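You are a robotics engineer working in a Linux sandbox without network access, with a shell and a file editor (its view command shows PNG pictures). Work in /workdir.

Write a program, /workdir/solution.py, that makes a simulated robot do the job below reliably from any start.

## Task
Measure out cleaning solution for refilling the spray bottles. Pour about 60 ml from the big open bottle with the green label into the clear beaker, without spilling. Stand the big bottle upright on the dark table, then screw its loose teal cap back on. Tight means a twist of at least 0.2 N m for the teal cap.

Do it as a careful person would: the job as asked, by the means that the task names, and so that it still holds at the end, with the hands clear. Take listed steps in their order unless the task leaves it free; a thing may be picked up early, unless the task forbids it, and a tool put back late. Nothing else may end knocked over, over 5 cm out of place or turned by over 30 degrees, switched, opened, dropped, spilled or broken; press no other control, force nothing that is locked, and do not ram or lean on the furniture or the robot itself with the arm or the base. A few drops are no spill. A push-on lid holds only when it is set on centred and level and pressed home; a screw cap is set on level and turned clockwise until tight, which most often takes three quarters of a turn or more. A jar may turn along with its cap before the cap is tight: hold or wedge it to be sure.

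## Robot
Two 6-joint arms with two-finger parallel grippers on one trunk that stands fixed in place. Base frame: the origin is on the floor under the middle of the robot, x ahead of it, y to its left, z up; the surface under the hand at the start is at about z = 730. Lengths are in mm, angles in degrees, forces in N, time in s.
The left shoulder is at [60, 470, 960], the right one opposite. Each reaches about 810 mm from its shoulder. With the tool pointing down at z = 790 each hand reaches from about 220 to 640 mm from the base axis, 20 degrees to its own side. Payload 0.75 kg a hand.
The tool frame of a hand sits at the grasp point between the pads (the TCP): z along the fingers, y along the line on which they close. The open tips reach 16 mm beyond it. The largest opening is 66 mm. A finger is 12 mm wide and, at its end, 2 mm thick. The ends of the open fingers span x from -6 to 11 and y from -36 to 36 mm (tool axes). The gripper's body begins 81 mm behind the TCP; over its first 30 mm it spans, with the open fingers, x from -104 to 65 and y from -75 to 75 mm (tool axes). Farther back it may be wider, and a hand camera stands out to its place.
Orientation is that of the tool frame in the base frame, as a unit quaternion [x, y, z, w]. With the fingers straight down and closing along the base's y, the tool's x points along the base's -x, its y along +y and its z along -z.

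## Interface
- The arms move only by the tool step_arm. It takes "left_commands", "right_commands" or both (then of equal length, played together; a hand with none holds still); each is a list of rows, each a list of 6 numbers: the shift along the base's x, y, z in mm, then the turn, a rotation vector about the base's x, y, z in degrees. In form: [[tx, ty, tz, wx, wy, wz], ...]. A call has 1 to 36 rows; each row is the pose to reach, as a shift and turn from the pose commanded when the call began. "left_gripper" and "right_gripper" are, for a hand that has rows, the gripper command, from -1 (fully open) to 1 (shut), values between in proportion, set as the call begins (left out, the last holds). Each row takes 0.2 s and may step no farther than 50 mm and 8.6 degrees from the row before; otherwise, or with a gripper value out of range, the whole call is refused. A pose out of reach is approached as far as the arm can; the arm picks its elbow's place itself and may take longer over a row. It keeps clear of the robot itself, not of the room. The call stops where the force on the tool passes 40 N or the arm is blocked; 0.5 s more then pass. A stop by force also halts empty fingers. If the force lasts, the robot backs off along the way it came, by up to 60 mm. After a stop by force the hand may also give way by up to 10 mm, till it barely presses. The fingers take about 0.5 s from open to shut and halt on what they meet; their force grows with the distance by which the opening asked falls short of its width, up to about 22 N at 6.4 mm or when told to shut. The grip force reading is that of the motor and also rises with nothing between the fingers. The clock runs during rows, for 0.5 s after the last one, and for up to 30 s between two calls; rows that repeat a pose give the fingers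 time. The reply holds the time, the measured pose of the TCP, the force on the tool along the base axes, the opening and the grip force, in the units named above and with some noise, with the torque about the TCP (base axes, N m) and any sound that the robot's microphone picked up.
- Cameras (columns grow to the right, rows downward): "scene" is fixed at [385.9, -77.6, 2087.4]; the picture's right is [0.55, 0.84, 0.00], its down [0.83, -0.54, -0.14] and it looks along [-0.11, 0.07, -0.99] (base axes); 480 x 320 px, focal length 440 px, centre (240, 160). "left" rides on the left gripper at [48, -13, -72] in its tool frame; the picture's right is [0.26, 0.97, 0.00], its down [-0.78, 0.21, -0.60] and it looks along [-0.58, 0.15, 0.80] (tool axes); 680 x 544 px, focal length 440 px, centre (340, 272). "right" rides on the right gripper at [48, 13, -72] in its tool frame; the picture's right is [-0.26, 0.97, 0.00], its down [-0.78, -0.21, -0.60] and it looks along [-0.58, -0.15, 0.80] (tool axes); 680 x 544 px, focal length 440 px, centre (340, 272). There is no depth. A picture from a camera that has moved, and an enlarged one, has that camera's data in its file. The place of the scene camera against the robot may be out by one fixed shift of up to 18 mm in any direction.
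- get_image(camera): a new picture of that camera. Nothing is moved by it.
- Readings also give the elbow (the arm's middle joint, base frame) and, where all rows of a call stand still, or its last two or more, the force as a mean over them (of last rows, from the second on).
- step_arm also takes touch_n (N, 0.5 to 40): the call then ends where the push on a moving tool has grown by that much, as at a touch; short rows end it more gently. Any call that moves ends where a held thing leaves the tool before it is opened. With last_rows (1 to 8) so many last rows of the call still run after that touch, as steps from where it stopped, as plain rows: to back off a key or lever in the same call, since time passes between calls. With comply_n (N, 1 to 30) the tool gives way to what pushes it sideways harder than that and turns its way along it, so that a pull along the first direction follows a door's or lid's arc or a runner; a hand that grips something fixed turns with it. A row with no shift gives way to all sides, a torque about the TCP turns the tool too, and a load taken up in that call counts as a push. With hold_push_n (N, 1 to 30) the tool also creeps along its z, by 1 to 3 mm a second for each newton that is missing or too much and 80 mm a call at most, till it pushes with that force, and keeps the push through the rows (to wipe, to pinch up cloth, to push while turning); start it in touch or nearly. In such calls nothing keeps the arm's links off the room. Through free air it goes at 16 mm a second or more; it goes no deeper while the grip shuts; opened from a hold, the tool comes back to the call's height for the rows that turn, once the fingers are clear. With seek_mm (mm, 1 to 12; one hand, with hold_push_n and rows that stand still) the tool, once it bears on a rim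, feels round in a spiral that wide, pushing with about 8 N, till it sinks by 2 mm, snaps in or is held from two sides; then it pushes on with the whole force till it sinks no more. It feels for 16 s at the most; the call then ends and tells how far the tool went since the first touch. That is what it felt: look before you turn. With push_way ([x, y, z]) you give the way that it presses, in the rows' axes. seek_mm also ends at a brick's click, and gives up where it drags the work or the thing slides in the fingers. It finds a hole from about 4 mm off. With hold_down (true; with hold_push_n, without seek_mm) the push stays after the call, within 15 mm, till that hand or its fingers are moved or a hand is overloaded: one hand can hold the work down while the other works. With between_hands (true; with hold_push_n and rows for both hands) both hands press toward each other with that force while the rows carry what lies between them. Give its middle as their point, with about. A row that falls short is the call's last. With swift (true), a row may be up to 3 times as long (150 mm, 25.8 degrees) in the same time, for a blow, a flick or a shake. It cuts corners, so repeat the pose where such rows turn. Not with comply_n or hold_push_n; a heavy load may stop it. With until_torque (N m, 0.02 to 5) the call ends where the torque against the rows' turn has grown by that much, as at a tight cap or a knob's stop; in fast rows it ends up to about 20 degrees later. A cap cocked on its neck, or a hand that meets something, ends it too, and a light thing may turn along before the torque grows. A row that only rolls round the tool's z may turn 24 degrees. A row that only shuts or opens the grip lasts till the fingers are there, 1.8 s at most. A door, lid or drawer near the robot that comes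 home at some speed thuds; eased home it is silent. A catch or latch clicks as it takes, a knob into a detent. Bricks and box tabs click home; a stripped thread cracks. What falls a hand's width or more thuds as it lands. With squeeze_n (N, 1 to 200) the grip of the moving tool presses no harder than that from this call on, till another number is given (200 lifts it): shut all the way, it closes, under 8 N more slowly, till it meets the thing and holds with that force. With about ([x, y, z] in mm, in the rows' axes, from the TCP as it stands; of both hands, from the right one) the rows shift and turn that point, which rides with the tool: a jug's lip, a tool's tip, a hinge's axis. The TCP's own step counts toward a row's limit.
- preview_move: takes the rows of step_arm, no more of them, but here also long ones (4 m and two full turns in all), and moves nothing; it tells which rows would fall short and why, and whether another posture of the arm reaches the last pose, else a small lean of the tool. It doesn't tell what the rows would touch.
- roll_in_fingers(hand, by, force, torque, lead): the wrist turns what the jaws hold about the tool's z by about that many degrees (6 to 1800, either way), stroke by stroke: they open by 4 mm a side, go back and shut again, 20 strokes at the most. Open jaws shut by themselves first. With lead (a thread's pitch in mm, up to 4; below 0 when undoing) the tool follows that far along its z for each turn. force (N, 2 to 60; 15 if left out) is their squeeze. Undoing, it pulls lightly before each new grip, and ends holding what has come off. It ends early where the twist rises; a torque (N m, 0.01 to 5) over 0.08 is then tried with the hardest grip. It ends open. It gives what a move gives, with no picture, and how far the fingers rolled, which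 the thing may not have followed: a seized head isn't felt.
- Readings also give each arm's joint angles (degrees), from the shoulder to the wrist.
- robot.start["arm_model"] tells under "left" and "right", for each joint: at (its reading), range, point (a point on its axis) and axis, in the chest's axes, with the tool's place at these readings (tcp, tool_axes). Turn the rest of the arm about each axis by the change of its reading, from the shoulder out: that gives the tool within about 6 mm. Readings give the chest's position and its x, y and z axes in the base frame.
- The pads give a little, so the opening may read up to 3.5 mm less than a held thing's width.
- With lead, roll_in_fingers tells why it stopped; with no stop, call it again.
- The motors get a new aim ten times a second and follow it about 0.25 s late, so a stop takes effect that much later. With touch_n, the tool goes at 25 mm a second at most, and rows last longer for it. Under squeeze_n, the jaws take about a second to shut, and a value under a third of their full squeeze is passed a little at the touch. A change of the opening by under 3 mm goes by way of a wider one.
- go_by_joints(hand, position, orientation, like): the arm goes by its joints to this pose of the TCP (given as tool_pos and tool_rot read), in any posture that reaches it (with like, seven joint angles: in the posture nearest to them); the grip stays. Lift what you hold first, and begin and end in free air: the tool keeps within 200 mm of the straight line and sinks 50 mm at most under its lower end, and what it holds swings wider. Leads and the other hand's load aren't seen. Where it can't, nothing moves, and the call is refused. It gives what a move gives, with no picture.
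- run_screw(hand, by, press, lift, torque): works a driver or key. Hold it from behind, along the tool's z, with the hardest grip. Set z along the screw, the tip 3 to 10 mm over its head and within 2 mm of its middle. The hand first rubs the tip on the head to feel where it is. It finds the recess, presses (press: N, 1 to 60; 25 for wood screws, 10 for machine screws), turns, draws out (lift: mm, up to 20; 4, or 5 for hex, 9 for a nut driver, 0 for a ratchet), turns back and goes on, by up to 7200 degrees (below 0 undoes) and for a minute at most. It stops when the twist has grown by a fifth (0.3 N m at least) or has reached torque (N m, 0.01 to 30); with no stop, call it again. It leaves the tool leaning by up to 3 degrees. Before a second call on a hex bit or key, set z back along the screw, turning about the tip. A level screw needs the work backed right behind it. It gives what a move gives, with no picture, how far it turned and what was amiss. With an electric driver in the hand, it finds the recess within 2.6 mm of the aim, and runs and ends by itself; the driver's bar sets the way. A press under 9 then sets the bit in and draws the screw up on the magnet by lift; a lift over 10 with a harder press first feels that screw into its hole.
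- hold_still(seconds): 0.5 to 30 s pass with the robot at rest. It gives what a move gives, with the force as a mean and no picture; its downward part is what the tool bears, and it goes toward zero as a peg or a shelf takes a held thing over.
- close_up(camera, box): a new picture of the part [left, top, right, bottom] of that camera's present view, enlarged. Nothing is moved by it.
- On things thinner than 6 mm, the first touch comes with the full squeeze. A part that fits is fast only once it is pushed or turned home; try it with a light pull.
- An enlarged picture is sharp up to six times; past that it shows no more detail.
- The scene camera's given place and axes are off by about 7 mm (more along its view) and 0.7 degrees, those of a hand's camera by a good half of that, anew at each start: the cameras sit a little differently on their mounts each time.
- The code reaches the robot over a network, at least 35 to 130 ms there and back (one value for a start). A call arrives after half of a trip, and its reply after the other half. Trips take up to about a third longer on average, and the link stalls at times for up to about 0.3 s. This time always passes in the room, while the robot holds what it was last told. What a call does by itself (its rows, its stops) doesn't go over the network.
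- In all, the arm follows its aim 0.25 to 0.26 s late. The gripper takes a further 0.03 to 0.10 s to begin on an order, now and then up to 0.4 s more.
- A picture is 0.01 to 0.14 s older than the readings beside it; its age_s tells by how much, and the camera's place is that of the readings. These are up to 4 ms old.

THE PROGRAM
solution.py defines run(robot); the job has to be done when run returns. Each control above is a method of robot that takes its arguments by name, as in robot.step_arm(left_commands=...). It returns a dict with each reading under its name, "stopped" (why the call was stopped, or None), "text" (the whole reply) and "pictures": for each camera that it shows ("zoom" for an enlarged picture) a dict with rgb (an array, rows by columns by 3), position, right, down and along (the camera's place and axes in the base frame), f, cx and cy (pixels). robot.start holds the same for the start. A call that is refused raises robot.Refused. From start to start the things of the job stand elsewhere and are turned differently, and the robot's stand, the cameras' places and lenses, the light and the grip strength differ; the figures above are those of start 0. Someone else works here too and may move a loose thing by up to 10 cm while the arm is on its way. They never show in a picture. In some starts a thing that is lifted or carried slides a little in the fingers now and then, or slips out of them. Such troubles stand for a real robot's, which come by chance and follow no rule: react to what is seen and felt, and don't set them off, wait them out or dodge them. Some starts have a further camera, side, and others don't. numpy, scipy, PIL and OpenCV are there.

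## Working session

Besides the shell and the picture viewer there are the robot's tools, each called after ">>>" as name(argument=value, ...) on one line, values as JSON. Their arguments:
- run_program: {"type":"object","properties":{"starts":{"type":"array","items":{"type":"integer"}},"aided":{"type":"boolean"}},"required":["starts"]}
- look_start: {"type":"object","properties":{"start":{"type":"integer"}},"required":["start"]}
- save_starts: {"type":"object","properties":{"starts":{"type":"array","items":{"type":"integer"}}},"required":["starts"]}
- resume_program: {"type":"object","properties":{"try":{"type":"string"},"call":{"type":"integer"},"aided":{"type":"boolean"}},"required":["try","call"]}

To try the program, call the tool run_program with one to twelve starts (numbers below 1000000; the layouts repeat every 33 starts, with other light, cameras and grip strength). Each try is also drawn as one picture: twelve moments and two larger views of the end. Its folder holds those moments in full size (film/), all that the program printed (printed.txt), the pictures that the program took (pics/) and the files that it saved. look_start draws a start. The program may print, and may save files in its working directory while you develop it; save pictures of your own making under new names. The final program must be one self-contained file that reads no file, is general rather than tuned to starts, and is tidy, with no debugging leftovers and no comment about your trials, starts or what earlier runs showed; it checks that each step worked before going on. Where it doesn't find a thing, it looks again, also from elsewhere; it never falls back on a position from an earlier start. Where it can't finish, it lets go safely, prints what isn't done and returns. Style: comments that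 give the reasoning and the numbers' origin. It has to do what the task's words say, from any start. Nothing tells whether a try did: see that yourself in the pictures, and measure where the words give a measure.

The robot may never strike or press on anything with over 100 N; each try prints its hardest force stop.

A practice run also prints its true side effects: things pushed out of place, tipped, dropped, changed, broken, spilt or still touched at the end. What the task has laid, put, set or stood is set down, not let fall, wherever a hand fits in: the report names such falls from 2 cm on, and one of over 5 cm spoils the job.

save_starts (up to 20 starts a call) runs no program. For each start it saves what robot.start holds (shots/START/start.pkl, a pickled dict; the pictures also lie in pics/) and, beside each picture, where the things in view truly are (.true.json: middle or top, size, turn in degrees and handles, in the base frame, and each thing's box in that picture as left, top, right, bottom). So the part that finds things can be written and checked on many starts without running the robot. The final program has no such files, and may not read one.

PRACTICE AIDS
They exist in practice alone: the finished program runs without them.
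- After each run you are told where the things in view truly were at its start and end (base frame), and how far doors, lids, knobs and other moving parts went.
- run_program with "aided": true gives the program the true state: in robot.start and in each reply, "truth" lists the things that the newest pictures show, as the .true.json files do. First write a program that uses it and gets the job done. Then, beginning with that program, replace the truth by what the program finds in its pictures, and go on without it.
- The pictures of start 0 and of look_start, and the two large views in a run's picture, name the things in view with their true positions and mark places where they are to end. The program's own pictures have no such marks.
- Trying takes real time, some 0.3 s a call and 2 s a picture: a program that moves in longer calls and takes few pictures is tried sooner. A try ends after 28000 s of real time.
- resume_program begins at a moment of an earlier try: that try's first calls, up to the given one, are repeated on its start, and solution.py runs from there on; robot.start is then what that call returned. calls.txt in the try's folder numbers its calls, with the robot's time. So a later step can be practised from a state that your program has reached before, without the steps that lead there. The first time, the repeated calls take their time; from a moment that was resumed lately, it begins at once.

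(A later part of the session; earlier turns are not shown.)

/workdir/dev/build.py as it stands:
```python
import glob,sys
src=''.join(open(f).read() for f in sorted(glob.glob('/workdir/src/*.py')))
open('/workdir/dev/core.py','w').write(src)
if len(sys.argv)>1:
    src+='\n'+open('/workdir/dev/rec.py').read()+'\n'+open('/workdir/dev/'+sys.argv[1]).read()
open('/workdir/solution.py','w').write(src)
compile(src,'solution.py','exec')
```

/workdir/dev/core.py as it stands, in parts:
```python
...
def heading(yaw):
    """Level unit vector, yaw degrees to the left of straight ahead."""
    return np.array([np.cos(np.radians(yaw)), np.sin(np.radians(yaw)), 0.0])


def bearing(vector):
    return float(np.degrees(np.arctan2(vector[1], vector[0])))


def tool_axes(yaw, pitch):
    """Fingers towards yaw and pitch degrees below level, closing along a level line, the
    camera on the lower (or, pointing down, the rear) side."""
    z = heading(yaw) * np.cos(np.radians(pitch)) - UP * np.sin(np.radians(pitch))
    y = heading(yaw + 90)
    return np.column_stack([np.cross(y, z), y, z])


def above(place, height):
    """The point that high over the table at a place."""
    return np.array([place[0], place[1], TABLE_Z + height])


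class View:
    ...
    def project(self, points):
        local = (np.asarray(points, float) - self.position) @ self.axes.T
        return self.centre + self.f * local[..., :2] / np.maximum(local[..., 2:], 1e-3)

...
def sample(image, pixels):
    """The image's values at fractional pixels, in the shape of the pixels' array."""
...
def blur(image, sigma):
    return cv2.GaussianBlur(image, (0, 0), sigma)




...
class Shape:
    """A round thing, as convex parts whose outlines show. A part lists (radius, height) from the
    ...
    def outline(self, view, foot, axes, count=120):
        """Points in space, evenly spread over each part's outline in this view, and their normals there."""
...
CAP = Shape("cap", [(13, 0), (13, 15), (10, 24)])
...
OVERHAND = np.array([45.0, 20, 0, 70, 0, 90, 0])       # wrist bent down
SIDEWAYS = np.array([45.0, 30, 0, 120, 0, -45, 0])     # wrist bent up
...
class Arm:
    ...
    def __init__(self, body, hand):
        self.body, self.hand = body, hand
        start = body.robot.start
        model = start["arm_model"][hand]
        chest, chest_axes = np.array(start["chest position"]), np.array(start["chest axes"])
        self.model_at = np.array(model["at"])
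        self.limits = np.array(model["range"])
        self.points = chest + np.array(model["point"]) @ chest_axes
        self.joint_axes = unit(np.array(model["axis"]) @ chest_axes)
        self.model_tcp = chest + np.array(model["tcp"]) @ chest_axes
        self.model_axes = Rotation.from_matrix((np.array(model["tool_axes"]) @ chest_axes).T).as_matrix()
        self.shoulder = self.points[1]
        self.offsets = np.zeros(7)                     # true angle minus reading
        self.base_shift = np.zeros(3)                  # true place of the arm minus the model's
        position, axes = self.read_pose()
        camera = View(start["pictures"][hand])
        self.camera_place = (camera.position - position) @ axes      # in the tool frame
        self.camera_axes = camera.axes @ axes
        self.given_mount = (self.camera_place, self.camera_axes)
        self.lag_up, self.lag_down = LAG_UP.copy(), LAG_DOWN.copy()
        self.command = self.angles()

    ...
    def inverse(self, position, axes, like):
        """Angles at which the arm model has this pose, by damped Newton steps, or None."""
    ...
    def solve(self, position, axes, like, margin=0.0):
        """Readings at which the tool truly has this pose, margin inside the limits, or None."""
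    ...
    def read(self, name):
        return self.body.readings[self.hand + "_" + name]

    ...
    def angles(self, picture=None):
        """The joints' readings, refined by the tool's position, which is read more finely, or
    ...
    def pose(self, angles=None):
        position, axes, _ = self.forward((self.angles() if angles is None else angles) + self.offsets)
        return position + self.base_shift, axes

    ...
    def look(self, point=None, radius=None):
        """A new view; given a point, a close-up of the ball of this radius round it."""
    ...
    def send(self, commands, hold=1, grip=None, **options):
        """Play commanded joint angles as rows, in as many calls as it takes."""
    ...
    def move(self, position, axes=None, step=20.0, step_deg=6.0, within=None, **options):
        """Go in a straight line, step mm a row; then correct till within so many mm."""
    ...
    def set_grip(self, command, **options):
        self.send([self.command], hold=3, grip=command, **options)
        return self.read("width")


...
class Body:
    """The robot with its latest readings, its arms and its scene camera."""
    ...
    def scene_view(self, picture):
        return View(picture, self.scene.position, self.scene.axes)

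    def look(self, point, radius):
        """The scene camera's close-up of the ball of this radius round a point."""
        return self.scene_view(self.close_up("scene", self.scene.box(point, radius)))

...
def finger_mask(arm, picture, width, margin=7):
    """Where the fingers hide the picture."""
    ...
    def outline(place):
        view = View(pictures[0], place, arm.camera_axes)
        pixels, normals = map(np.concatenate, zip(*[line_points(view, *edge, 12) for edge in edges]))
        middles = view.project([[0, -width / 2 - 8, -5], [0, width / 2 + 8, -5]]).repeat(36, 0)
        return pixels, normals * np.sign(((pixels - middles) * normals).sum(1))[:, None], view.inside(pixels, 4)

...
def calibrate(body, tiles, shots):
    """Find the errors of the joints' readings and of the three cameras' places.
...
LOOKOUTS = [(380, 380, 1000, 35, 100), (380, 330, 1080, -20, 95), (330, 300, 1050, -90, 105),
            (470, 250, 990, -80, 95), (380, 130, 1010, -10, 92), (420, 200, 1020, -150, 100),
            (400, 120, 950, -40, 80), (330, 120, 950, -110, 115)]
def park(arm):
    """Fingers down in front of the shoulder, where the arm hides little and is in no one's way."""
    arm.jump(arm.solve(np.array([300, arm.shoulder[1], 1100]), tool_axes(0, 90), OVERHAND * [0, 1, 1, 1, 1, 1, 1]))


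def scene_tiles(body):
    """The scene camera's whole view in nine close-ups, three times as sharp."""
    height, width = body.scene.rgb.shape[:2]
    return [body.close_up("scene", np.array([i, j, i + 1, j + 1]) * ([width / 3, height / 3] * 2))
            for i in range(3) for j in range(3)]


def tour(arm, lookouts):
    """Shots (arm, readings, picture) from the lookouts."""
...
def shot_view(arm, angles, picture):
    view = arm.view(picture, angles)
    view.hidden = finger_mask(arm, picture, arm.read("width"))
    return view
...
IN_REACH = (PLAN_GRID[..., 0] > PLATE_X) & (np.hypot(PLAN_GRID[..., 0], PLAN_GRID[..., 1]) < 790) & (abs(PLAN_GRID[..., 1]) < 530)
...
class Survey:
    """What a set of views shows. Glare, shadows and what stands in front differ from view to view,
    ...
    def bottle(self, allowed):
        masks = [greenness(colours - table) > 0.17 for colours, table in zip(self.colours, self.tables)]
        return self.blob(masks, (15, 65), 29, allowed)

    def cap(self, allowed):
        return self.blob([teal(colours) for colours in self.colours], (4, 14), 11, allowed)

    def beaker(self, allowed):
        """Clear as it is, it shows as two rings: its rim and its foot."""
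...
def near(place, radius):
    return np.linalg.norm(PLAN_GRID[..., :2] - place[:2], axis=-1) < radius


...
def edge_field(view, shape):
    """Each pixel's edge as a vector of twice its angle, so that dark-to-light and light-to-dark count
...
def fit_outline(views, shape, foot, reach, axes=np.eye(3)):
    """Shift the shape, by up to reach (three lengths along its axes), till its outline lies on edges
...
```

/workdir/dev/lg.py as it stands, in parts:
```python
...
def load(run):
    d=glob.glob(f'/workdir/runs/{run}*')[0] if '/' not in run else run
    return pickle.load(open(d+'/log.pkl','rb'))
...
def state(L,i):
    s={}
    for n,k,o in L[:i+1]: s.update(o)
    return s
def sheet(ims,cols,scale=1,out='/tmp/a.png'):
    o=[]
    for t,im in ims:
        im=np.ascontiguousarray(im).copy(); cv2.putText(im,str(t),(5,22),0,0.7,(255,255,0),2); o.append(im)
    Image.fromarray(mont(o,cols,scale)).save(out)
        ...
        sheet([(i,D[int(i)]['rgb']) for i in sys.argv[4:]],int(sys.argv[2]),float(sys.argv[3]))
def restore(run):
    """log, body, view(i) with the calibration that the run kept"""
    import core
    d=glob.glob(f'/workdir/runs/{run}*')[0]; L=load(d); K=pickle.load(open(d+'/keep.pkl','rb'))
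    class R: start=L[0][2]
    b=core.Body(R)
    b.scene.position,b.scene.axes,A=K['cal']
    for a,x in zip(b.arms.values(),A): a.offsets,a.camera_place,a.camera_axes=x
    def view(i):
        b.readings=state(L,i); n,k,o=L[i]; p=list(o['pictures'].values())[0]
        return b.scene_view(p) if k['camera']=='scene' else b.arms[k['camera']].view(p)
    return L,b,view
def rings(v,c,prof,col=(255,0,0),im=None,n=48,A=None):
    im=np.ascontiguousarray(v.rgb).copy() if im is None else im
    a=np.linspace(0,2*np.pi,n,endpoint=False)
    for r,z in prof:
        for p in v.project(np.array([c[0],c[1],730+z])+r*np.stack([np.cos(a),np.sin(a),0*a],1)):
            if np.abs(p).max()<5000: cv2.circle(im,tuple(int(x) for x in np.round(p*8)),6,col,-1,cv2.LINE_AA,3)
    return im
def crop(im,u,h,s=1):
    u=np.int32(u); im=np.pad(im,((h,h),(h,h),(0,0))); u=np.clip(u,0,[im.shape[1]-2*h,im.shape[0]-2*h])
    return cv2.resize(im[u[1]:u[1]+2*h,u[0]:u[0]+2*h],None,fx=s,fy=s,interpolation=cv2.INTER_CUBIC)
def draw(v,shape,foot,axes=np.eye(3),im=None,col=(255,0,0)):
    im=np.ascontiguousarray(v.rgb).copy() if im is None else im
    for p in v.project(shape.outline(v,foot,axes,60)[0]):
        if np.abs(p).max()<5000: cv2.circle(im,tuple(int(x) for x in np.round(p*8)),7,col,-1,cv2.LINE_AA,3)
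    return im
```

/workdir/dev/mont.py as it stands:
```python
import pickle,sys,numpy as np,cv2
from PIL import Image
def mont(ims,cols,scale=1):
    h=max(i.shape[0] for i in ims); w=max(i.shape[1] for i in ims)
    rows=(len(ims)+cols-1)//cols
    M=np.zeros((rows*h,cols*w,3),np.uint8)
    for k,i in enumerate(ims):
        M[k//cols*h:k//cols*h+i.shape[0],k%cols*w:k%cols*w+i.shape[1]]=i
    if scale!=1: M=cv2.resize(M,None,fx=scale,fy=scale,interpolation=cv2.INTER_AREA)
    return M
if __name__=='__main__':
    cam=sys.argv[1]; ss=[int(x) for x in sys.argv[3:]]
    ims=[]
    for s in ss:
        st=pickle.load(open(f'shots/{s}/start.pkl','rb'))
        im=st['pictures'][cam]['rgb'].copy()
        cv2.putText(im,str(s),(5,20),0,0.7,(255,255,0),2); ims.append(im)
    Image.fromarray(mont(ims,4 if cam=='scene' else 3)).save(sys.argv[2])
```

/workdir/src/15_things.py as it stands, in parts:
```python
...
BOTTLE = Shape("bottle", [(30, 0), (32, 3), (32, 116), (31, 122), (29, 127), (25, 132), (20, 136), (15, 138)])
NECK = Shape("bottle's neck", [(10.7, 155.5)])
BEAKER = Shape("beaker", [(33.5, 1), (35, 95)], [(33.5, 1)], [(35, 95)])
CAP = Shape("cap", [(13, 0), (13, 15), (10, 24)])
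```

View /tmp/a.png

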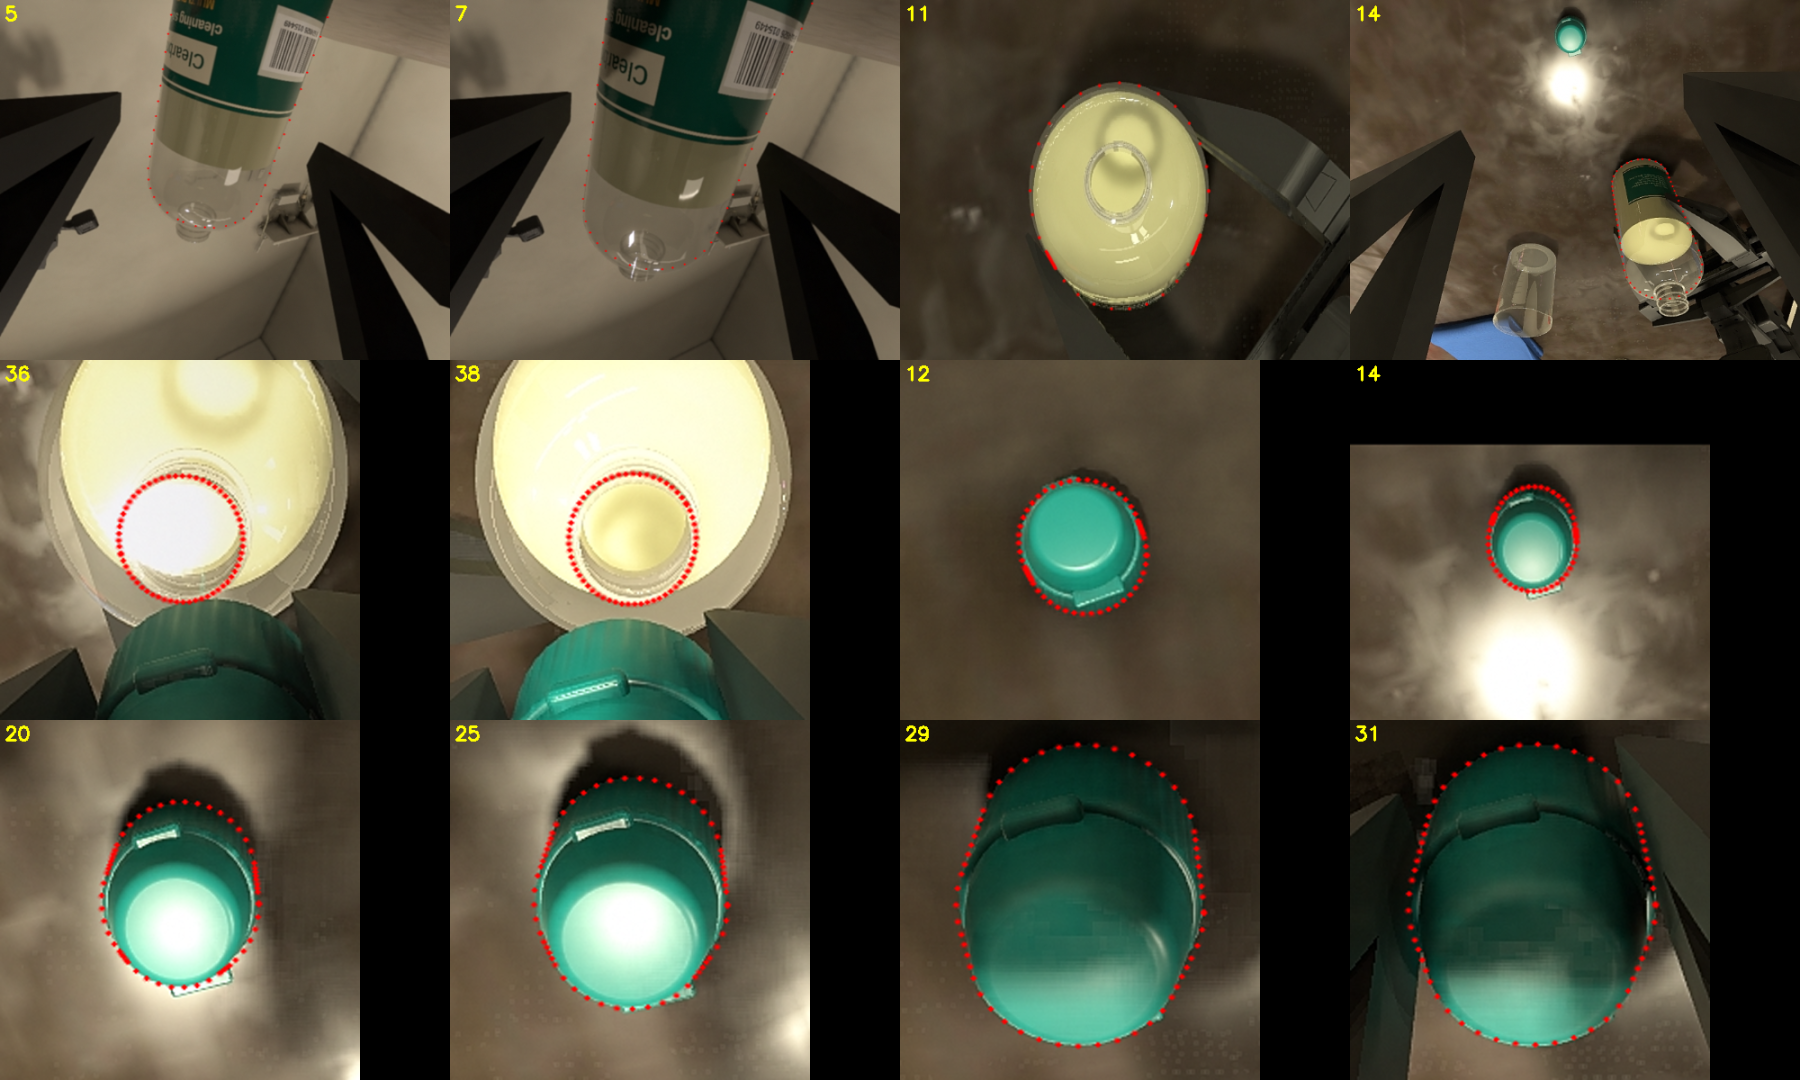

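```bash
cd /workdir && cat > dev/t.py <<'EOF'
from lg import *
from core import *
import core,time
from scipy.optimize import minimize
L,b,view0=restore('010_start22')
def view(i):
    v=view0(i); c=L[i][1]['camera']
    if c!='scene': v.hidden=finger_mask(b.arms[c],v.picture,b.arms[c].read('width'))
    return v
C=np.array([395.4,-199,730])
V=[view(i) for i in (12,20,25,29)]
F=[blur(edge_field(v,CAP),1.0) for v in V]
def mk(x): return Shape('c',[(x[0],0),(x[1],15),(x[2],x[3]),(x[4],x[5])])
def sc(x):
    sh=mk(x); s=0
    for k,(v,f) in enumerate(zip(V,F)):
        foot=C+[x[6]+(x[8] if k==0 else 0),x[7]+(x[9] if k==0 else 0),x[10]]
        p,n=sh.outline(v,foot,np.eye(3),300); e=sample(f,v.project(p)); s+=np.mean(e[:,0]*(n[:,0]**2-n[:,1]**2)+e[:,1]*2*n[:,0]*n[:,1])
    return -s/4
x=np.array([12.7,12.7,10.5,22,8,25,0,0,0,0,0.])
for it in range(3):
    r=minimize(sc,x,method='Nelder-Mead',options=dict(initial_simplex=np.vstack([x,x+np.eye(11)*0.6]),maxfev=900)); x=r.x; print(x,r.fun)
ims=[(i,crop(draw(v,mk(x),C+[x[6]+(x[8] if k==0 else 0),x[7]+(x[9] if k==0 else 0),x[10]]),v.project(C+[0,0,12]),100,2)) for k,(i,v) in enumerate(zip((12,20,25,29),V))]
L7=load('007_start12')
for i in (65,68,71): ims.append((i,cv2.resize(L7[i][2]['pictures']['zoom']['rgb'],(500,400))))
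sheet(ims,4,0.9)
EOF
python3 dev/t.py
```

```text
[12.71 13.12 10.02 25.85  7.91 25.26 -0.14  0.65  0.32 -0.81 -2.36] -0.6945263802869948
[12.7  13.12 10.03 25.87  8.14 25.46 -0.15  0.65  0.33 -0.83 -2.37] -0.6949195912608002
[12.71 13.12 10.04 25.86  8.26 25.52 -0.15  0.66  0.34 -0.84 -2.37] -0.6950951779081501
```

View /tmp/a.png

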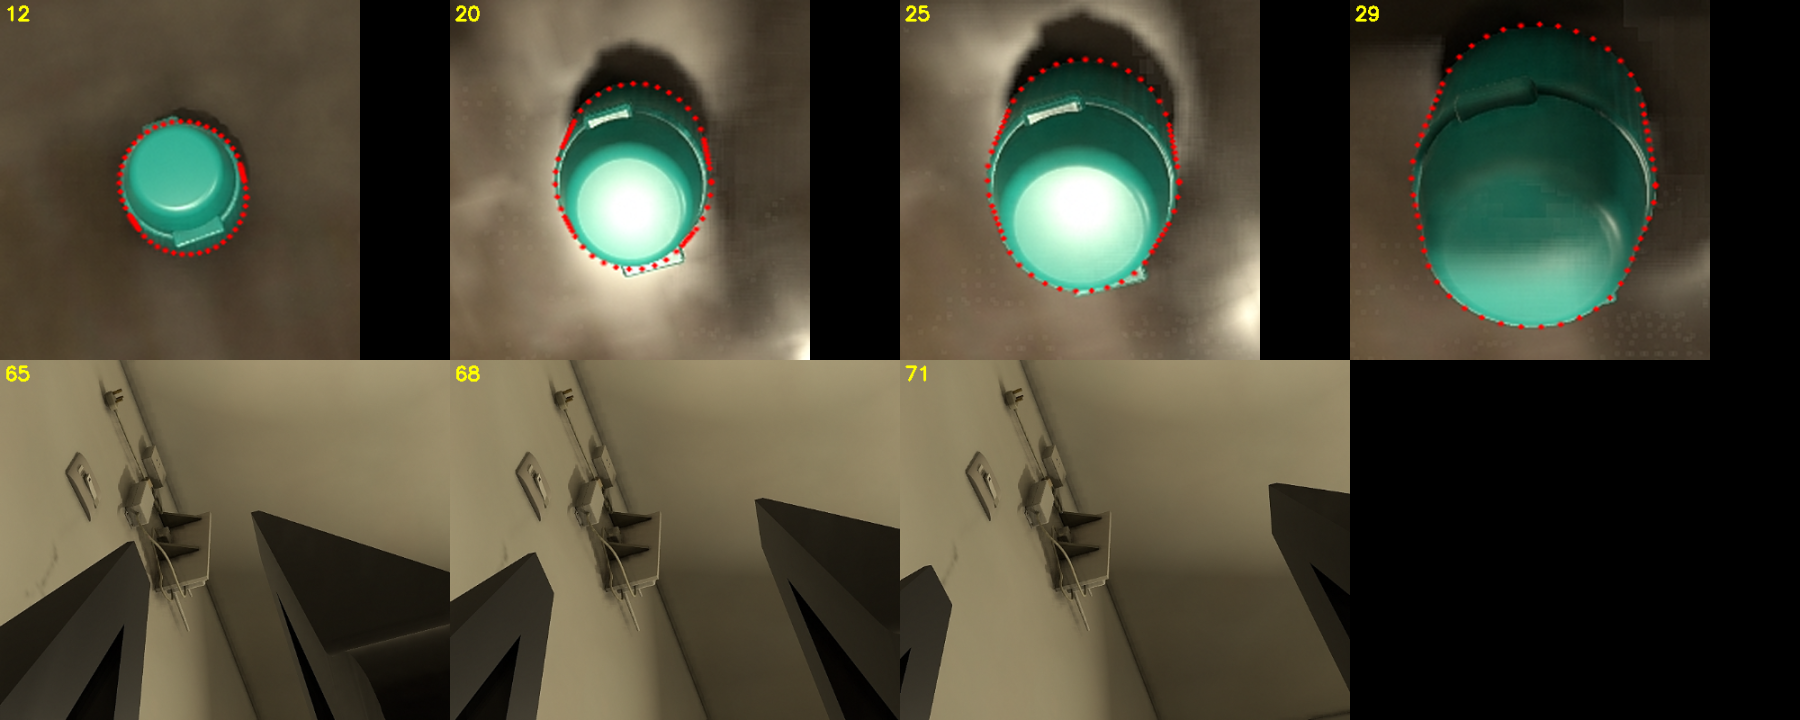

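```bash
cd /workdir && python3 dev/lg.py 007_start12 5 0.45 86 87 88 96 97 98 106 107 108 122 130 138 146 154 42 2>&1 | tail -2
```

```text
(no output)
```

View /tmp/a.png

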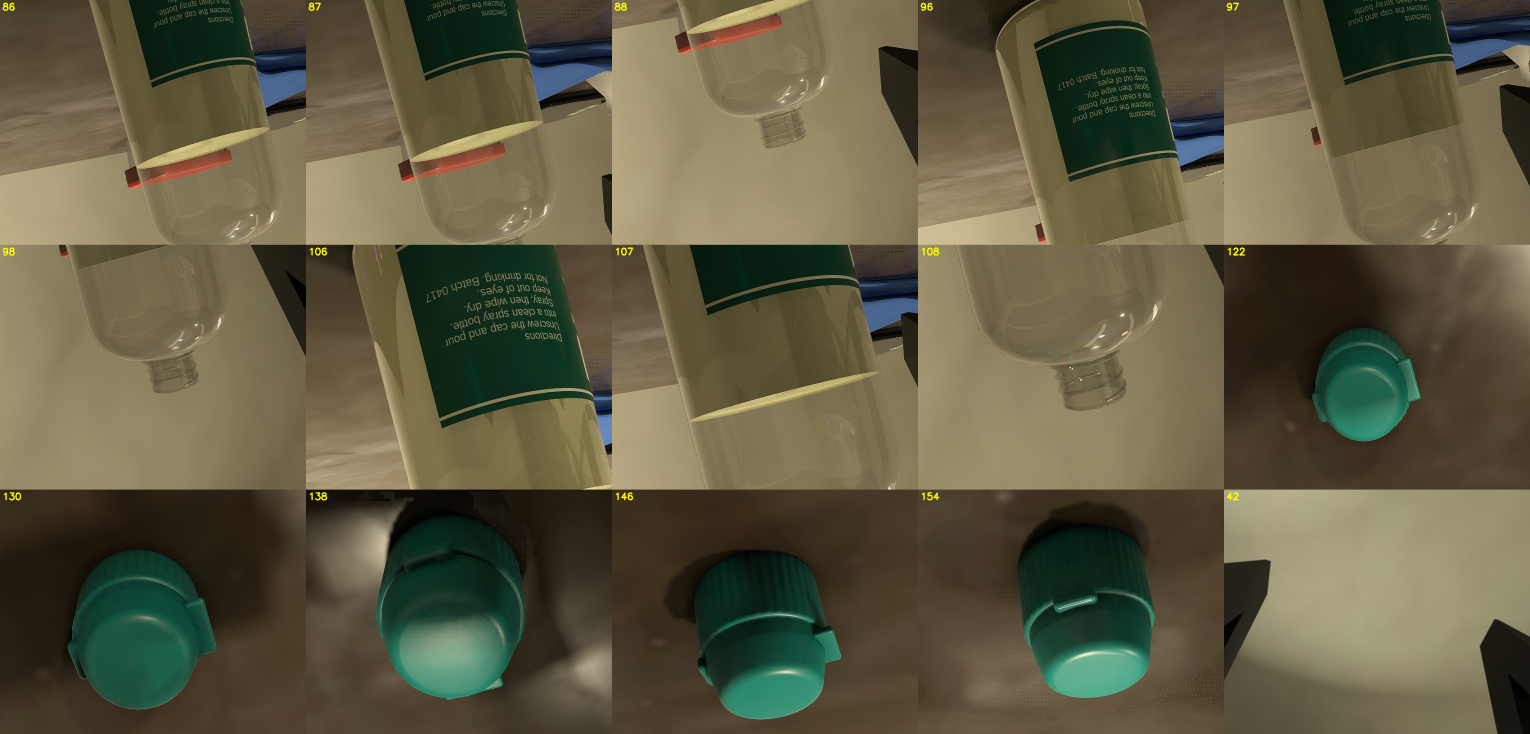

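```bash
cd /workdir && cat > dev/rec.py <<'EOF'
# ---- development only
import pickle as _pk, traceback as _tb, os as _os, sys as _sys
np.set_printoptions(suppress=True,linewidth=200,precision=2)
class Rec:
    def __init__(s,r): s.r=r; s.start=r.start; s.Refused=r.Refused; s.log=[('start',{},r.start)]; s.base=0
    def __getattr__(s,n):
        f=getattr(s.r,n)
        def g(**k):
            o=f(**k); s.log.append((n,k,o)); return o
        return g
KEEP={}
_run=globals().get('run')
def run(robot):
    r=Rec(robot)
    try: go(r)
    except Exception: _tb.print_exc(file=_sys.stdout)
    finally:
        _pk.dump(r.log,open('log.pkl','wb')); _pk.dump(KEEP,open('keep.pkl','wb'))
def show(a,tag=''):
    p,R=a.pose(); print(tag,a.hand[0],'t',a.body.readings['time_s'],'#',len(a.body.robot.log)-1,p.round(1),'q',a.angles().round(0),'F',a.read('wrist_force'),'w',a.read('width'))
def truth(r,name):
    for n,k,o in r.log[::-1]:
        for t in o.get('truth',[]) or []:
            if t['name']==name: return t
def getcal(b): return (b.scene.position,b.scene.axes,[(a.offsets,a.camera_place,a.camera_axes,a.base_shift) for a in b.arms.values()])
def setcal(b,x):
    b.scene.position,b.scene.axes,A=x
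    for a,y in zip(b.arms.values(),A): a.offsets,a.camera_place,a.camera_axes,a.base_shift=y
def survey_cached(b):
    r=b.robot; key='/workdir/dev/cache4_%d_%d.pkl'%tuple(int(x*10) for x in r.start['pictures']['scene']['position'][:2])
    shots=[(a,a.angles(),r.start['pictures'][a.hand]) for a in b.arms.values()]
    for a in b.arms.values(): park(a)
    if _os.path.exists(key): c,T=_pk.load(open(key,'rb')); setcal(b,c)
    else:
        tiles=scene_tiles(b)
        shots+=[s for a in b.arms.values() for s in tour(a,LOOKOUTS)]
        calibrate(b,tiles,shots)
        S=Survey([b.scene_view(t) for t in tiles]+[shot_view(*x) for x in shots])
        B=S.bottle(IN_REACH)[0]; T=dict(bottle=B,cap=S.cap(IN_REACH&~near(B,40))[0],beaker=S.beaker(IN_REACH&~near(B,60))[0])
        _pk.dump((getcal(b),T),open(key,'wb'))
    KEEP['cal']=getcal(b); KEEP['start']=r.start
    return T
def checkpoint(b,name,**v):
    r=b.robot; n=r.base+len(r.log)-1; print('CHECKPOINT',name,'call',n)
    _pk.dump((r.start,getcal(b),[(a.command,a.lag_up,a.lag_down) for a in b.arms.values()],b.readings,n,v),open('/workdir/dev/ck_%s.pkl'%name,'wb'))
def resume(r,name):
    st,c,A,rd,n,v=_pk.load(open('/workdir/dev/ck_%s.pkl'%name,'rb')); now=r.start; r.start=st; r.base=n
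    b=Body(r); setcal(b,c); b.readings=rd; b.readings.update(now); KEEP['cal']=c; KEEP['start']=st; r.log[0]=('start',{},dict(b.readings))
    for a,x in zip(b.arms.values(),A): a.command,a.lag_up,a.lag_down=x
    return b,v
EOF
python3 - <<'EOF'
s=open('/workdir/dev/lg.py').read()
a=s.index('def restore(run):'); e=s.index('def rings(')
s=s[:a]+'''def restore(run):
    """log, body, view(i) with the calibration that the run kept"""
    import core
    d=glob.glob(f'/workdir/runs/{run}*')[0]; L=load(d); K=pickle.load(open(d+'/keep.pkl','rb'))
    class R: start=K.get('start',L[0][2])
    b=core.Body(R)
    b.scene.position,b.scene.axes,A=K['cal']
    for a,x in zip(b.arms.values(),A):
        a.offsets,a.camera_place,a.camera_axes=x[:3]
        if len(x)>3: a.base_shift=x[3]
    def view(i):
        b.readings=state(L,i); n,k,o=L[i]; p=list(o['pictures'].values())[0]
        if k['camera']=='scene': return b.scene_view(p)
        a=b.arms[k['camera']]; v=a.view(p); v.hidden=core.finger_mask(a,p,a.read('width')); return v
    return L,b,view
'''+s[e:]
open('/workdir/dev/lg.py','w').write(s)
s=open('/workdir/src/15_things.py').read()
s=s.replace('[(13, 0), (13, 15), (10, 24)]','[(12.7, 0), (13, 14), (10, 24)]')
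open('/workdir/src/15_things.py','w').write(s)
EOF
cat > dev/e7.py <<'EOF'
def go(r):
    b=Body(r); L,R=b.arms['left'],b.arms['right']
    T=survey_cached(b); print(T)
    def jump(a,p,ax,like): a.jump(a.solve(np.array(p,float),ax,like))
    def fit(tag,views,sh,f,re,axes=np.eye(3)):
        p,s=fit_outline(views,sh,f,re,axes); print(tag,'#',len(r.log)-1,sh.name,p,p-f,round(s,2)); return p
    B=fit('scene',[b.look(T['bottle']+[0,0,80],70)],BOTTLE,T['bottle'],(10,10,0))
    C=fit('scene',[b.look(T['cap']+[0,0,12],30)],CAP,T['cap'],(10,10,0))
    # side views of the cap
    for yaw in(40,75):
        ax=tool_axes(yaw,50); jump(R,above(C,150)-110*heading(yaw),ax,OVERHAND); R.move(above(C,35)-110*heading(yaw),ax); R.look(C+[0,0,12],22); show(R,'side'); R.move(above(C,150)-110*heading(yaw),ax)
    A=tool_axes(0,90); off=0.5*A[:,0]
    jump(R,above(C,200),A,OVERHAND)
    for h in(80,50):
        R.move(above(C,h)-off,A,step=8,within=0.5); C=fit(str(h),[R.look()],CAP,C,(6,6,0)); show(R)
    R.move(above(C,30)-off,A,step=3,within=0.5); C=fit('30',[R.look()],CAP,C,(3,3,0)); show(R)
    R.move(above(C,20)-off,A,step=2); show(R); p,A1=R.pose(); print('in tool',(C-p)@A1)
    R.set_grip(1); show(R,'shut'); R.look(); print(truth(r,'teal cap'))
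    R.move(above(C,60),A,step=5); v=R.look(); p,A1=R.pose()
    F=A1*[-1,1,-1]; c=fit('held',[v],CAP,p+A1@[0.5,0,20],(4,2,4),F); held=(c-p)@A1; print('held',held)
    R.move(above(C,250),A)
    yaw=bearing(B-L.shoulder); ax=tool_axes(yaw,10); G=lambda g: above(B,78)+(8-g)*heading(yaw)
    jump(L,above(B,250)-110*heading(yaw),ax,SIDEWAYS)
    for g,re in((100,10),(55,5),(38,2)):
        L.move(G(g),ax,step=10 if g>50 else 4,within=0.5); B=fit(str(g),[L.look()],BOTTLE,B,(re,re,0)); print('  err',(G(g)-L.pose()[0])@ax)
    for g in(28,18,8,0):
        L.move(G(g),ax,step=3); print('  err',(G(g)-L.pose()[0])@ax)
    fit('in',[L.look()],BOTTLE,B,(3,3,0)); L.set_grip(1); B=fit('shut',[L.look()],BOTTLE,B,(3,3,0)); show(L); print(truth(r,'solution bottle'))
    N=fit('scene',[b.look(B+[0,0,155],30)],NECK,B,(5,5,0))
    N=fit('scene',[b.look(B+[0,0,80],70)],BOTTLE,B,(5,5,0))
    def over(N,gap,A): return N+[0,0,155.5+gap]-A@held
    R.move(over(N,60,A),A)
    def roll(to): 
        c=R.command.copy(); c[6]+=to-R.angles()[6]; return R.send([c],hold=1)
    vs=[]
    for q in(-10,80,170):
        roll(q); A=tool_axes(bearing(R.pose()[1][:,1])-90,90)
        for gap in(60,35):
            R.move(over(N,gap,A),A,step=6,within=1); v=R.look(N+[0,0,155],20); fit('q%d gap%d'%(q,gap),[v],NECK,N,(5,5,0)); w=R.look(); fit('   whole',[w],BOTTLE,N,(5,5,0)); vs.append(v)
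    N=fit('all',vs,NECK,N,(5,5,4))
    R.move(over(N,10,A),A,step=4,within=0.4); print((over(N,10,A)-R.pose()[0])); R.look(); L.look(); show(R)
    checkpoint(b,'over',N=N,held=held,A=A)
EOF
python3 dev/build.py e7.py
```

```text
(no output)
```

>>> run_program(starts=[22], aided=true)

```text
start 22: the program ran to its end; ended at 83 s after 63 calls; force stops 0; side effects: none; picture: runs/013_start22/film.png
truly, at the start (base frame, mm): solution bottle middle [358.0, -26.0, 808.0], turned -93.0 degrees; lab beaker middle [527.0, 71.0, 777.0], turned 7.0 degrees; dark table top [600.0, 92.0, 730.0], turned 180.0 degrees; flip lid of the solution bottle middle [391.0, -200.0, 750.0], turned to -0.0 degrees (shut 0.0, open 150.0); teal cap middle [391.0, -200.0, 740.0], turned 180.0 degrees; white spray button middle [504.0, -355.0, 839.0], slid to -0.0 (shut 0.0, open 5.0); white spray head middle [504.0, -355.0, 807.0], turned 70.0 degrees
truly, at the end (base frame, mm): solution bottle middle [358.0, -26.0, 808.0], turned -93.0 degrees; lab beaker middle [527.0, 71.0, 777.0], turned 7.0 degrees; dark table top [600.0, 92.0, 730.0], turned 180.0 degrees; white spray button middle [504.0, -355.0, 839.0], slid to -0.0 (shut 0.0, open 5.0); white spray head middle [504.0, -355.0, 807.0], turned 70.0 degrees; pink spray button middle [574.0, -381.0, 837.0], slid to -0.0 (shut 0.0, open 5.0); pink spray head middle [574.0, -381.0, 805.0], turned -140.0 degrees; white-topped spray bottle middle [504.0, -355.0, 777.0], turned 70.0 degrees; purple spray button middle [630.0, -373.0, 837.0], slid to -0.0 (shut 0.0, open 5.0); pink-topped spray bottle middle [574.0, -381.0, 776.0], turned -140.0 degrees; purple spray head middle [630.0, -373.0,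 805.0], turned -30.0 degrees
truly, parts that move: flip lid of the solution bottle turns from 0 (shut) to 150 (open) degrees: -0 at the start, -0 to -0 on the way, -0 at the end; white spray button slides from 0 (shut) to 5 (open) mm: -0 at the start, -0 to -0 on the way, -0 at the end; green spray button slides from 0 (shut) to 5 (open) mm: -0 at the start, -0 to -0 on the way, -0 at the end; dip tube of the green head turns from -32 (shut) to 32 (open) degrees: -0.1 at the start, -0.1 to -0.1 on the way, -0.1 at the end; pink spray button slides from 0 (shut) to 5 (open) mm: -0 at the start, -0 to -0 on the way, -0 at the end; dip tube of the white head turns from -32 (shut) to 32 (open) degrees: -0.1 at the start, -0.1 to -0.1 on the way, -0.1 at the end; purple spray button slides from 0 (shut) to 5 (open) mm: -0 at the start, -0 to -0 on the way, -0 at the end; blue spray button slides from 0 (shut) to 5 (open) mm: -0 at the start, -0 to -0 on the way, -0 at the end
{'bottle': array([359.5, -29.5, 730. ]), 'cap': array([ 394. , -200.5,  730. ]), 'beaker': array([530.5,  74. , 730. ])}
scene # 62 bottle [359.69 -25.61 730.  ] [0.19 3.89 0.  ] 0.91
scene # 63 cap [ 394.37 -199.39  730.  ] [0.37 1.11 0.  ] 0.74
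Traceback (most recent call last):
  File "solution.py", line 811, in run
    try: go(r)
         ~~^^^
  File "solution.py", line 858, in go
    ax=tool_axes(yaw,50); jump(R,above(C,150)-110*heading(yaw),ax,OVERHAND); R.move(above(C,35)-110*heading(yaw),ax); R.look(C+[0,0,12],22); show(R,'side'); R.move(above(C,150)-110*heading(yaw),ax)
                          ~~~~^^^^^^^^^^^^^^^^^^^^^^^^^^^^^^^^^^^^^^^^^^^^^
  File "solution.py", line 851, in jump
    def jump(a,p,ax,like): a.jump(a.solve(np.array(p,float),ax,like))
                           ~~~~~~^^^^^^^^^^^^^^^^^^^^^^^^^^^^^^^^^^^^
  File "solution.py", line 305, in jump
    command = np.clip(angles + (self.lag_up + self.lag_down) / 2, *self.limits.T)
                      ~~~~~~~^~~~~~~~~~~~~~~~~~~~~~~~~~~~~~~~~~~
TypeError: unsupported operand type(s) for +: 'NoneType' and 'float'
```

```bash
cd /workdir && python3 - <<'EOF'
s=open('dev/e7.py').read()
s=s.replace("for yaw in(40,75):","for yaw in(40,95):").replace("ax=tool_axes(yaw,50); jump(R,above(C,150)-110*heading(yaw),ax,OVERHAND); R.move(above(C,35)-110*heading(yaw),ax); R.look(C+[0,0,12],22); show(R,'side'); R.move(above(C,150)-110*heading(yaw),ax)",
"ax=tool_axes(yaw,65); jump(R,above(C,150)-50*heading(yaw),ax,OVERHAND); R.move(above(C,30)-50*heading(yaw),ax,step=10); R.look(C+[0,0,12],22); show(R,'side'); R.move(above(C,150)-50*heading(yaw),ax)")
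open('dev/e7.py','w').write(s)
EOF
python3 dev/build.py e7.py
```

```text
(no output)
```

>>> run_program(starts=[22], aided=true)

```text
start 22: the program ran to its end; ended at 6 s after 5 calls; force stops 0; side effects: none; picture: runs/014_start22/film.png
truly, at the start (base frame, mm): solution bottle middle [358.0, -26.0, 808.0], turned -93.0 degrees; lab beaker middle [527.0, 71.0, 777.0], turned 7.0 degrees; dark table top [600.0, 92.0, 730.0], turned 180.0 degrees; flip lid of the solution bottle middle [391.0, -200.0, 750.0], turned to -0.0 degrees (shut 0.0, open 150.0); teal cap middle [391.0, -200.0, 740.0], turned 180.0 degrees; white spray button middle [504.0, -355.0, 839.0], slid to -0.0 (shut 0.0, open 5.0); white spray head middle [504.0, -355.0, 807.0], turned 70.0 degrees
truly, at the end (base frame, mm): solution bottle middle [358.0, -26.0, 808.0], turned -93.0 degrees; lab beaker middle [527.0, 71.0, 777.0], turned 7.0 degrees; dark table top [600.0, 92.0, 730.0], turned 180.0 degrees; flip lid of the solution bottle middle [391.0, -200.0, 750.0], turned to -0.0 degrees (shut 0.0, open 150.0); teal cap middle [391.0, -200.0, 740.0], turned 180.0 degrees; white spray button middle [504.0, -355.0, 839.0], slid to -0.0 (shut 0.0, open 5.0); white spray head middle [504.0, -355.0, 807.0], turned 70.0 degrees; white-topped spray bottle middle [504.0, -355.0, 777.0], turned 70.0 degrees; pink spray button middle [574.0, -381.0, 837.0], slid to -0.0 (shut 0.0, open 5.0); pink spray head middle [574.0, -381.0, 805.0], turned -140.0 degrees; pink-topped spray bottle middle [574.0, -381.0, 776.0], turned -140.0 degrees; purple spray button middle [630.0, -373.0, 837.0], slid to -0.0 (shut 0.0, open 5.0); purple spray head middle [630.0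, -373.0, 805.0], turned -30.0 degrees; purple-topped spray bottle middle [630.0, -373.0, 776.0], turned -30.0 degrees; blue-topped spray bottle middle [470.0, 450.0, 776.0], turned 0.0 degrees; green spray button middle [580.0, 470.0, 839.0], slid to -0.0 (shut 0.0, open 5.0)
truly, parts that move: flip lid of the solution bottle turns from 0 (shut) to 150 (open) degrees: -0 at the start, -0 to -0 on the way, -0 at the end; white spray button slides from 0 (shut) to 5 (open) mm: -0 at the start, -0 to -0 on the way, -0 at the end; green spray button slides from 0 (shut) to 5 (open) mm: -0 at the start, -0 to -0 on the way, -0 at the end; dip tube of the green head turns from -32 (shut) to 32 (open) degrees: -0.1 at the start, -0.1 to -0.1 on the way, -0.1 at the end; pink spray button slides from 0 (shut) to 5 (open) mm: -0 at the start, -0 to -0 on the way, -0 at the end; dip tube of the white head turns from -32 (shut) to 32 (open) degrees: -0.1 at the start, -0.1 to -0.1 on the way, -0.1 at the end; purple spray button slides from 0 (shut) to 5 (open) mm: -0 at the start, -0 to -0 on the way, -0 at the end; dip tube of the pink head turns from -32 (shut) to 32 (open) degrees: -0.1 at the start, -0.1 to -0.1 on the way, -0.1 at the end
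{'bottle': array([359.5, -29.5, 730. ]), 'cap': array([ 394. , -200.5,  730. ]), 'beaker': array([530.5,  74. , 730. ])}
scene # 3 bottle [359.69 -25.61 730.  ] [0.19 3.89 0.  ] 0.92
scene # 4 cap [ 394.37 -199.39  730.  ] [0.37 1.11 0.  ] 0.74
Traceback (most recent call last):
  File "solution.py", line 811, in run
    try: go(r)
         ~~^^^
  File "solution.py", line 858, in go
    ax=tool_axes(yaw,65); jump(R,above(C,150)-50*heading(yaw),ax,OVERHAND); R.move(above(C,30)-50*heading(yaw),ax,step=10); R.look(C+[0,0,12],22); show(R,'side'); R.move(above(C,150)-50*heading(yaw),ax)
                                                                            ~~~~~~^^^^^^^^^^^^^^^^^^^^^^^^^^^^^^^^^^^^^^^^
  File "solution.py", line 346, in move
    self.follow(line((begin, begin_axes), (position, axes), step, step_deg), **options)
    ~~~~~~~~~~~^^^^^^^^^^^^^^^^^^^^^^^^^^^^^^^^^^^^^^^^^^^^^^^^^^^^^^^^^^^^^^^^^^^^^^^^
  File "solution.py", line 321, in follow
    raise Failure("the %s arm can't reach %s" % (self.hand, np.round(position)))
<run_path>.Failure: the right arm can't reach [ 356. -232.  760.]
```

```bash
cd /workdir && cat > dev/t.py <<'EOF'
from lg import *
from core import *
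L,b,view=restore('014_start22'); R=b.arms['right']; print(R.limits.T)
C=np.array([394,-199,730.])
for yaw in (40,95,-10):
  for pitch,back in((65,50),(70,45),(75,35),(60,30)):
    q=R.inverse(above(C,30)-back*heading(yaw),tool_axes(yaw,pitch),OVERHAND); print(yaw,pitch,q)
EOF
python3 dev/t.py
```

```text
[[-175. -104.    0.    2. -175. -105. -175.]
 [ 175.   70.    0.  178.  175.  126.  175.]]
40 65 None
40 70 [ 38.7   23.49   0.   128.06   3.05   8.52  -4.31]
40 75 [ 38.8   25.33   0.   122.09   1.04  17.64  -2.23]
40 60 [ 38.62  24.75   0.   131.49  -6.46  -6.22   5.17]
95 65 [  21.64   30.37    0.    115.29   44.46   35.25 -110.54]
95 70 [ 24.7   30.05   0.   113.77  34.81  34.25 -99.1 ]
95 75 [ 28.4   30.38   0.   111.42  24.61  34.65 -86.58]
95 60 [  22.31   31.8     0.    114.86   53.53   36.36 -117.75]
-10 65 [ 55.56  28.72   0.   118.95 -48.71  30.73 107.69]
-10 70 [ 52.55  28.63   0.   116.84 -36.91  30.28  93.97]
-10 75 [ 48.98  29.28   0.   113.74 -24.97  31.58  79.67]
-10 60 [ 54.9   30.26   0.   118.39 -59.18  31.76 116.47]
```

```bash
cd /workdir && python3 - <<'EOF'
s=open('dev/e7.py').read()
s=s.replace("for yaw in(40,95):","for yaw in(-10,95):").replace("tool_axes(yaw,65)","tool_axes(yaw,62)").replace("-50*heading(yaw)","-40*heading(yaw)")
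open('dev/e7.py','w').write(s)
EOF
python3 dev/build.py e7.py
```

```text
(no output)
```

>>> run_program(starts=[22], aided=true)

```text
start 22: the program ran to its end; ended at 154 s after 123 calls; force stops 0; side effects: solution bottle is still touched; solution bottle/cap is still touched; solution bottle flip is still touched; solution bottle/cap does not stay where it was left; picture: runs/015_start22/film.png
truly, at the start (base frame, mm): solution bottle middle [358.0, -26.0, 808.0], turned -93.0 degrees; lab beaker middle [527.0, 71.0, 777.0], turned 7.0 degrees; dark table top [600.0, 92.0, 730.0], turned 180.0 degrees; flip lid of the solution bottle middle [391.0, -200.0, 750.0], turned to -0.0 degrees (shut 0.0, open 150.0); teal cap middle [391.0, -200.0, 740.0], turned 180.0 degrees; white spray button middle [504.0, -355.0, 839.0], slid to -0.0 (shut 0.0, open 5.0); white spray head middle [504.0, -355.0, 807.0], turned 70.0 degrees
truly, at the end (base frame, mm): solution bottle middle [359.0, -28.0, 808.0], turned -93.0 degrees; lab beaker middle [527.0, 71.0, 777.0], turned 7.0 degrees; dark table top [600.0, 92.0, 730.0], turned 180.0 degrees; flip lid of the solution bottle middle [360.0, -28.0, 909.0], turned to 0.0 degrees (shut 0.0, open 150.0); teal cap middle [360.0, -28.0, 899.0], turned 65.0 degrees; white spray head middle [504.0, -355.0, 807.0], turned 70.0 degrees; white spray button middle [504.0, -355.0, 839.0], slid to -0.0 (shut 0.0, open 5.0); white-topped spray bottle middle [504.0, -355.0, 777.0], turned 70.0 degrees; pink spray head middle [574.0, -381.0, 805.0], turned -140.0 degrees; pink spray button middle [574.0, -381.0, 837.0], slid to -0.0 (shut 0.0, open 5.0); pink-topped spray bottle middle [574.0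, -381.0, 776.0], turned -140.0 degrees; purple spray head middle [630.0, -373.0, 805.0], turned -30.0 degrees; purple spray button middle [630.0, -373.0, 837.0], slid to -0.0 (shut 0.0, open 5.0); purple-topped spray bottle middle [630.0, -373.0, 776.0], turned -30.0 degrees
truly, parts that move: flip lid of the solution bottle turns from 0 (shut) to 150 (open) degrees: -0 at the start, -0 to -0 on the way, 0 at the end; white spray button slides from 0 (shut) to 5 (open) mm: -0 at the start, -0 to -0 on the way, -0 at the end; green spray button slides from 0 (shut) to 5 (open) mm: -0 at the start, -0 to -0 on the way, -0 at the end; dip tube of the green head turns from -32 (shut) to 32 (open) degrees: -0.1 at the start, -0.1 to -0.1 on the way, -0.1 at the end; pink spray button slides from 0 (shut) to 5 (open) mm: -0 at the start, -0 to -0 on the way, -0 at the end; dip tube of the white head turns from -32 (shut) to 32 (open) degrees: -0.1 at the start, -0.1 to -0.1 on the way, -0.1 at the end; purple spray button slides from 0 (shut) to 5 (open) mm: -0 at the start, -0 to -0 on the way, -0 at the end; dip tube of the pink head turns from -32 (shut) to 32 (open) degrees: -0.1 at the start, -0.1 to -0.1 on the way, -0.1 at the end
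3 -197.7  760.4] q [ 37.  35.   0. 100.   3.  48.  40.] F [3.5, 3.5, 3.9] w 66.1
 r t 50.6 # 35 [ 396.4 -197.   750.4] q [38. 37.  0. 99.  3. 47. 40.] F [-5.9, -5.9, 4.7] w 66.1
in tool [ 2.05  0.12 20.42]
shut r t 52.2 # 36 [ 397.3 -195.8  750.5] q [38. 37.  0. 99.  3. 47. 40.] F [-5.4, -5.5, 4.2] w 24.5
{'name': 'teal cap', 'centre': [391.0, -199.0, 740.0], 'size': [26.0, 26.0, 20.0], 'yaw': 180.0, 'tilt': 0, 'foot_top_z': [730.0, 750.0]}
held # 39 cap [ 390.87 -195.89  770.72] [-2.44  0.44 -0.23] 0.68
held [ 2.94  0.44 20.22]
100 # 48 bottle [357.83 -23.2  730.  ] [-1.85  2.41  0.  ] 0.58
  err [ 0.19 -0.96 -2.89]
55 # 55 bottle [358.85 -24.69 730.  ] [ 1.02 -1.48  0.  ] 0.49
  err [-2.85  0.21  2.85]
38 # 62 bottle [358.85 -24.57 730.  ] [0.   0.11 0.  ] 0.51
  err [ 0.92 -0.15 -0.75]
  err [ 0.43 -0.41 -0.25]
  err [-0.17 -0.59 -0.28]
  err [-0.36 -0.56  0.18]
  err [-0.56 -1.07  0.02]
in # 67 bottle [358.85 -24.91 730.  ] [ 0.   -0.33  0.  ] 0.64
shut # 69 bottle [359.35 -25.07 730.  ] [ 0.5 -0.5  0. ] 0.68
 l t 95.7 # 69 [363.9 -31.3 807.5] q [ 60.  49.   0. 107.  -2. -56.  -3.] F [-7.1, 11.6, 9.1] w 58.8
{'name': 'solution bottle', 'centre': [358.0, -26.0, 808.0], 'size': [64.0, 64.0, 156.0], 'yaw': -93.0, 'tilt': 0, 'foot_top_z': [730.0, 886.0]}
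scene # 70 bottle's neck [361.67 -25.72 730.  ] [ 2.31 -0.65  0.  ] 0.38
scene # 71 bottle [360.19 -26.19 730.  ] [ 0.83 -1.11  0.  ] 0.89
q-10 gap60 # 80 bottle's neck [360.83 -28.13 730.  ] [ 0.65 -1.94  0.  ] 0.49
   whole # 81 bottle [360.56 -25.91 730.  ] [0.37 0.28 0.  ] 0.52
q-10 gap35 # 88 bottle's neck [358.24 -30.91 730.  ] [-1.94 -4.72  0.  ] 0.57
   whole # 89 bottle [360.93 -26.09 730.  ] [0.74 0.09 0.  ] 0.58
q80 gap60 # 93 bottle's neck [362.59 -26.   730.  ] [2.41 0.19 0.  ] 0.54
   whole # 94 bottle [361.67 -25.91 730.  ] [1.48 0.28 0.  ] 0.59
q80 gap35 # 97 bottle's neck [359.72 -23.69 730.  ] [-0.46  2.5   0.  ] 0.59
   whole # 98 bottle [362.13 -26.09 730.  ] [1.94 0.09 0.  ] 0.46
q170 gap60 # 106 bottle's neck [366.11 -26.83 730.  ] [ 5.93 -0.65  0.  ] 0.71
   whole # 107 bottle [363.98 -28.69 730.  ] [ 3.8 -2.5  0. ] 0.63
q170 gap35 # 114 bottle's neck [366.2  -26.37 730.  ] [ 6.02 -0.19  0.  ] 0.48
   whole # 115 bottle [362.96 -28.04 730.  ] [ 2.78 -1.85  0.  ] 0.42
all # 115 bottle's neck [362.87 -27.2  723.61] [ 2.69 -1.02 -6.39] 0.31
[-0.8  -0.4  -1.12]
 r t 153.6 # 123 [362.1 -29.3 910.5] q [ 54.  40.   0.  58.   3.  84. 170.] F [-5.3, -9.6, 0.7] w 24.7
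CHECKPOINT over call 123
```

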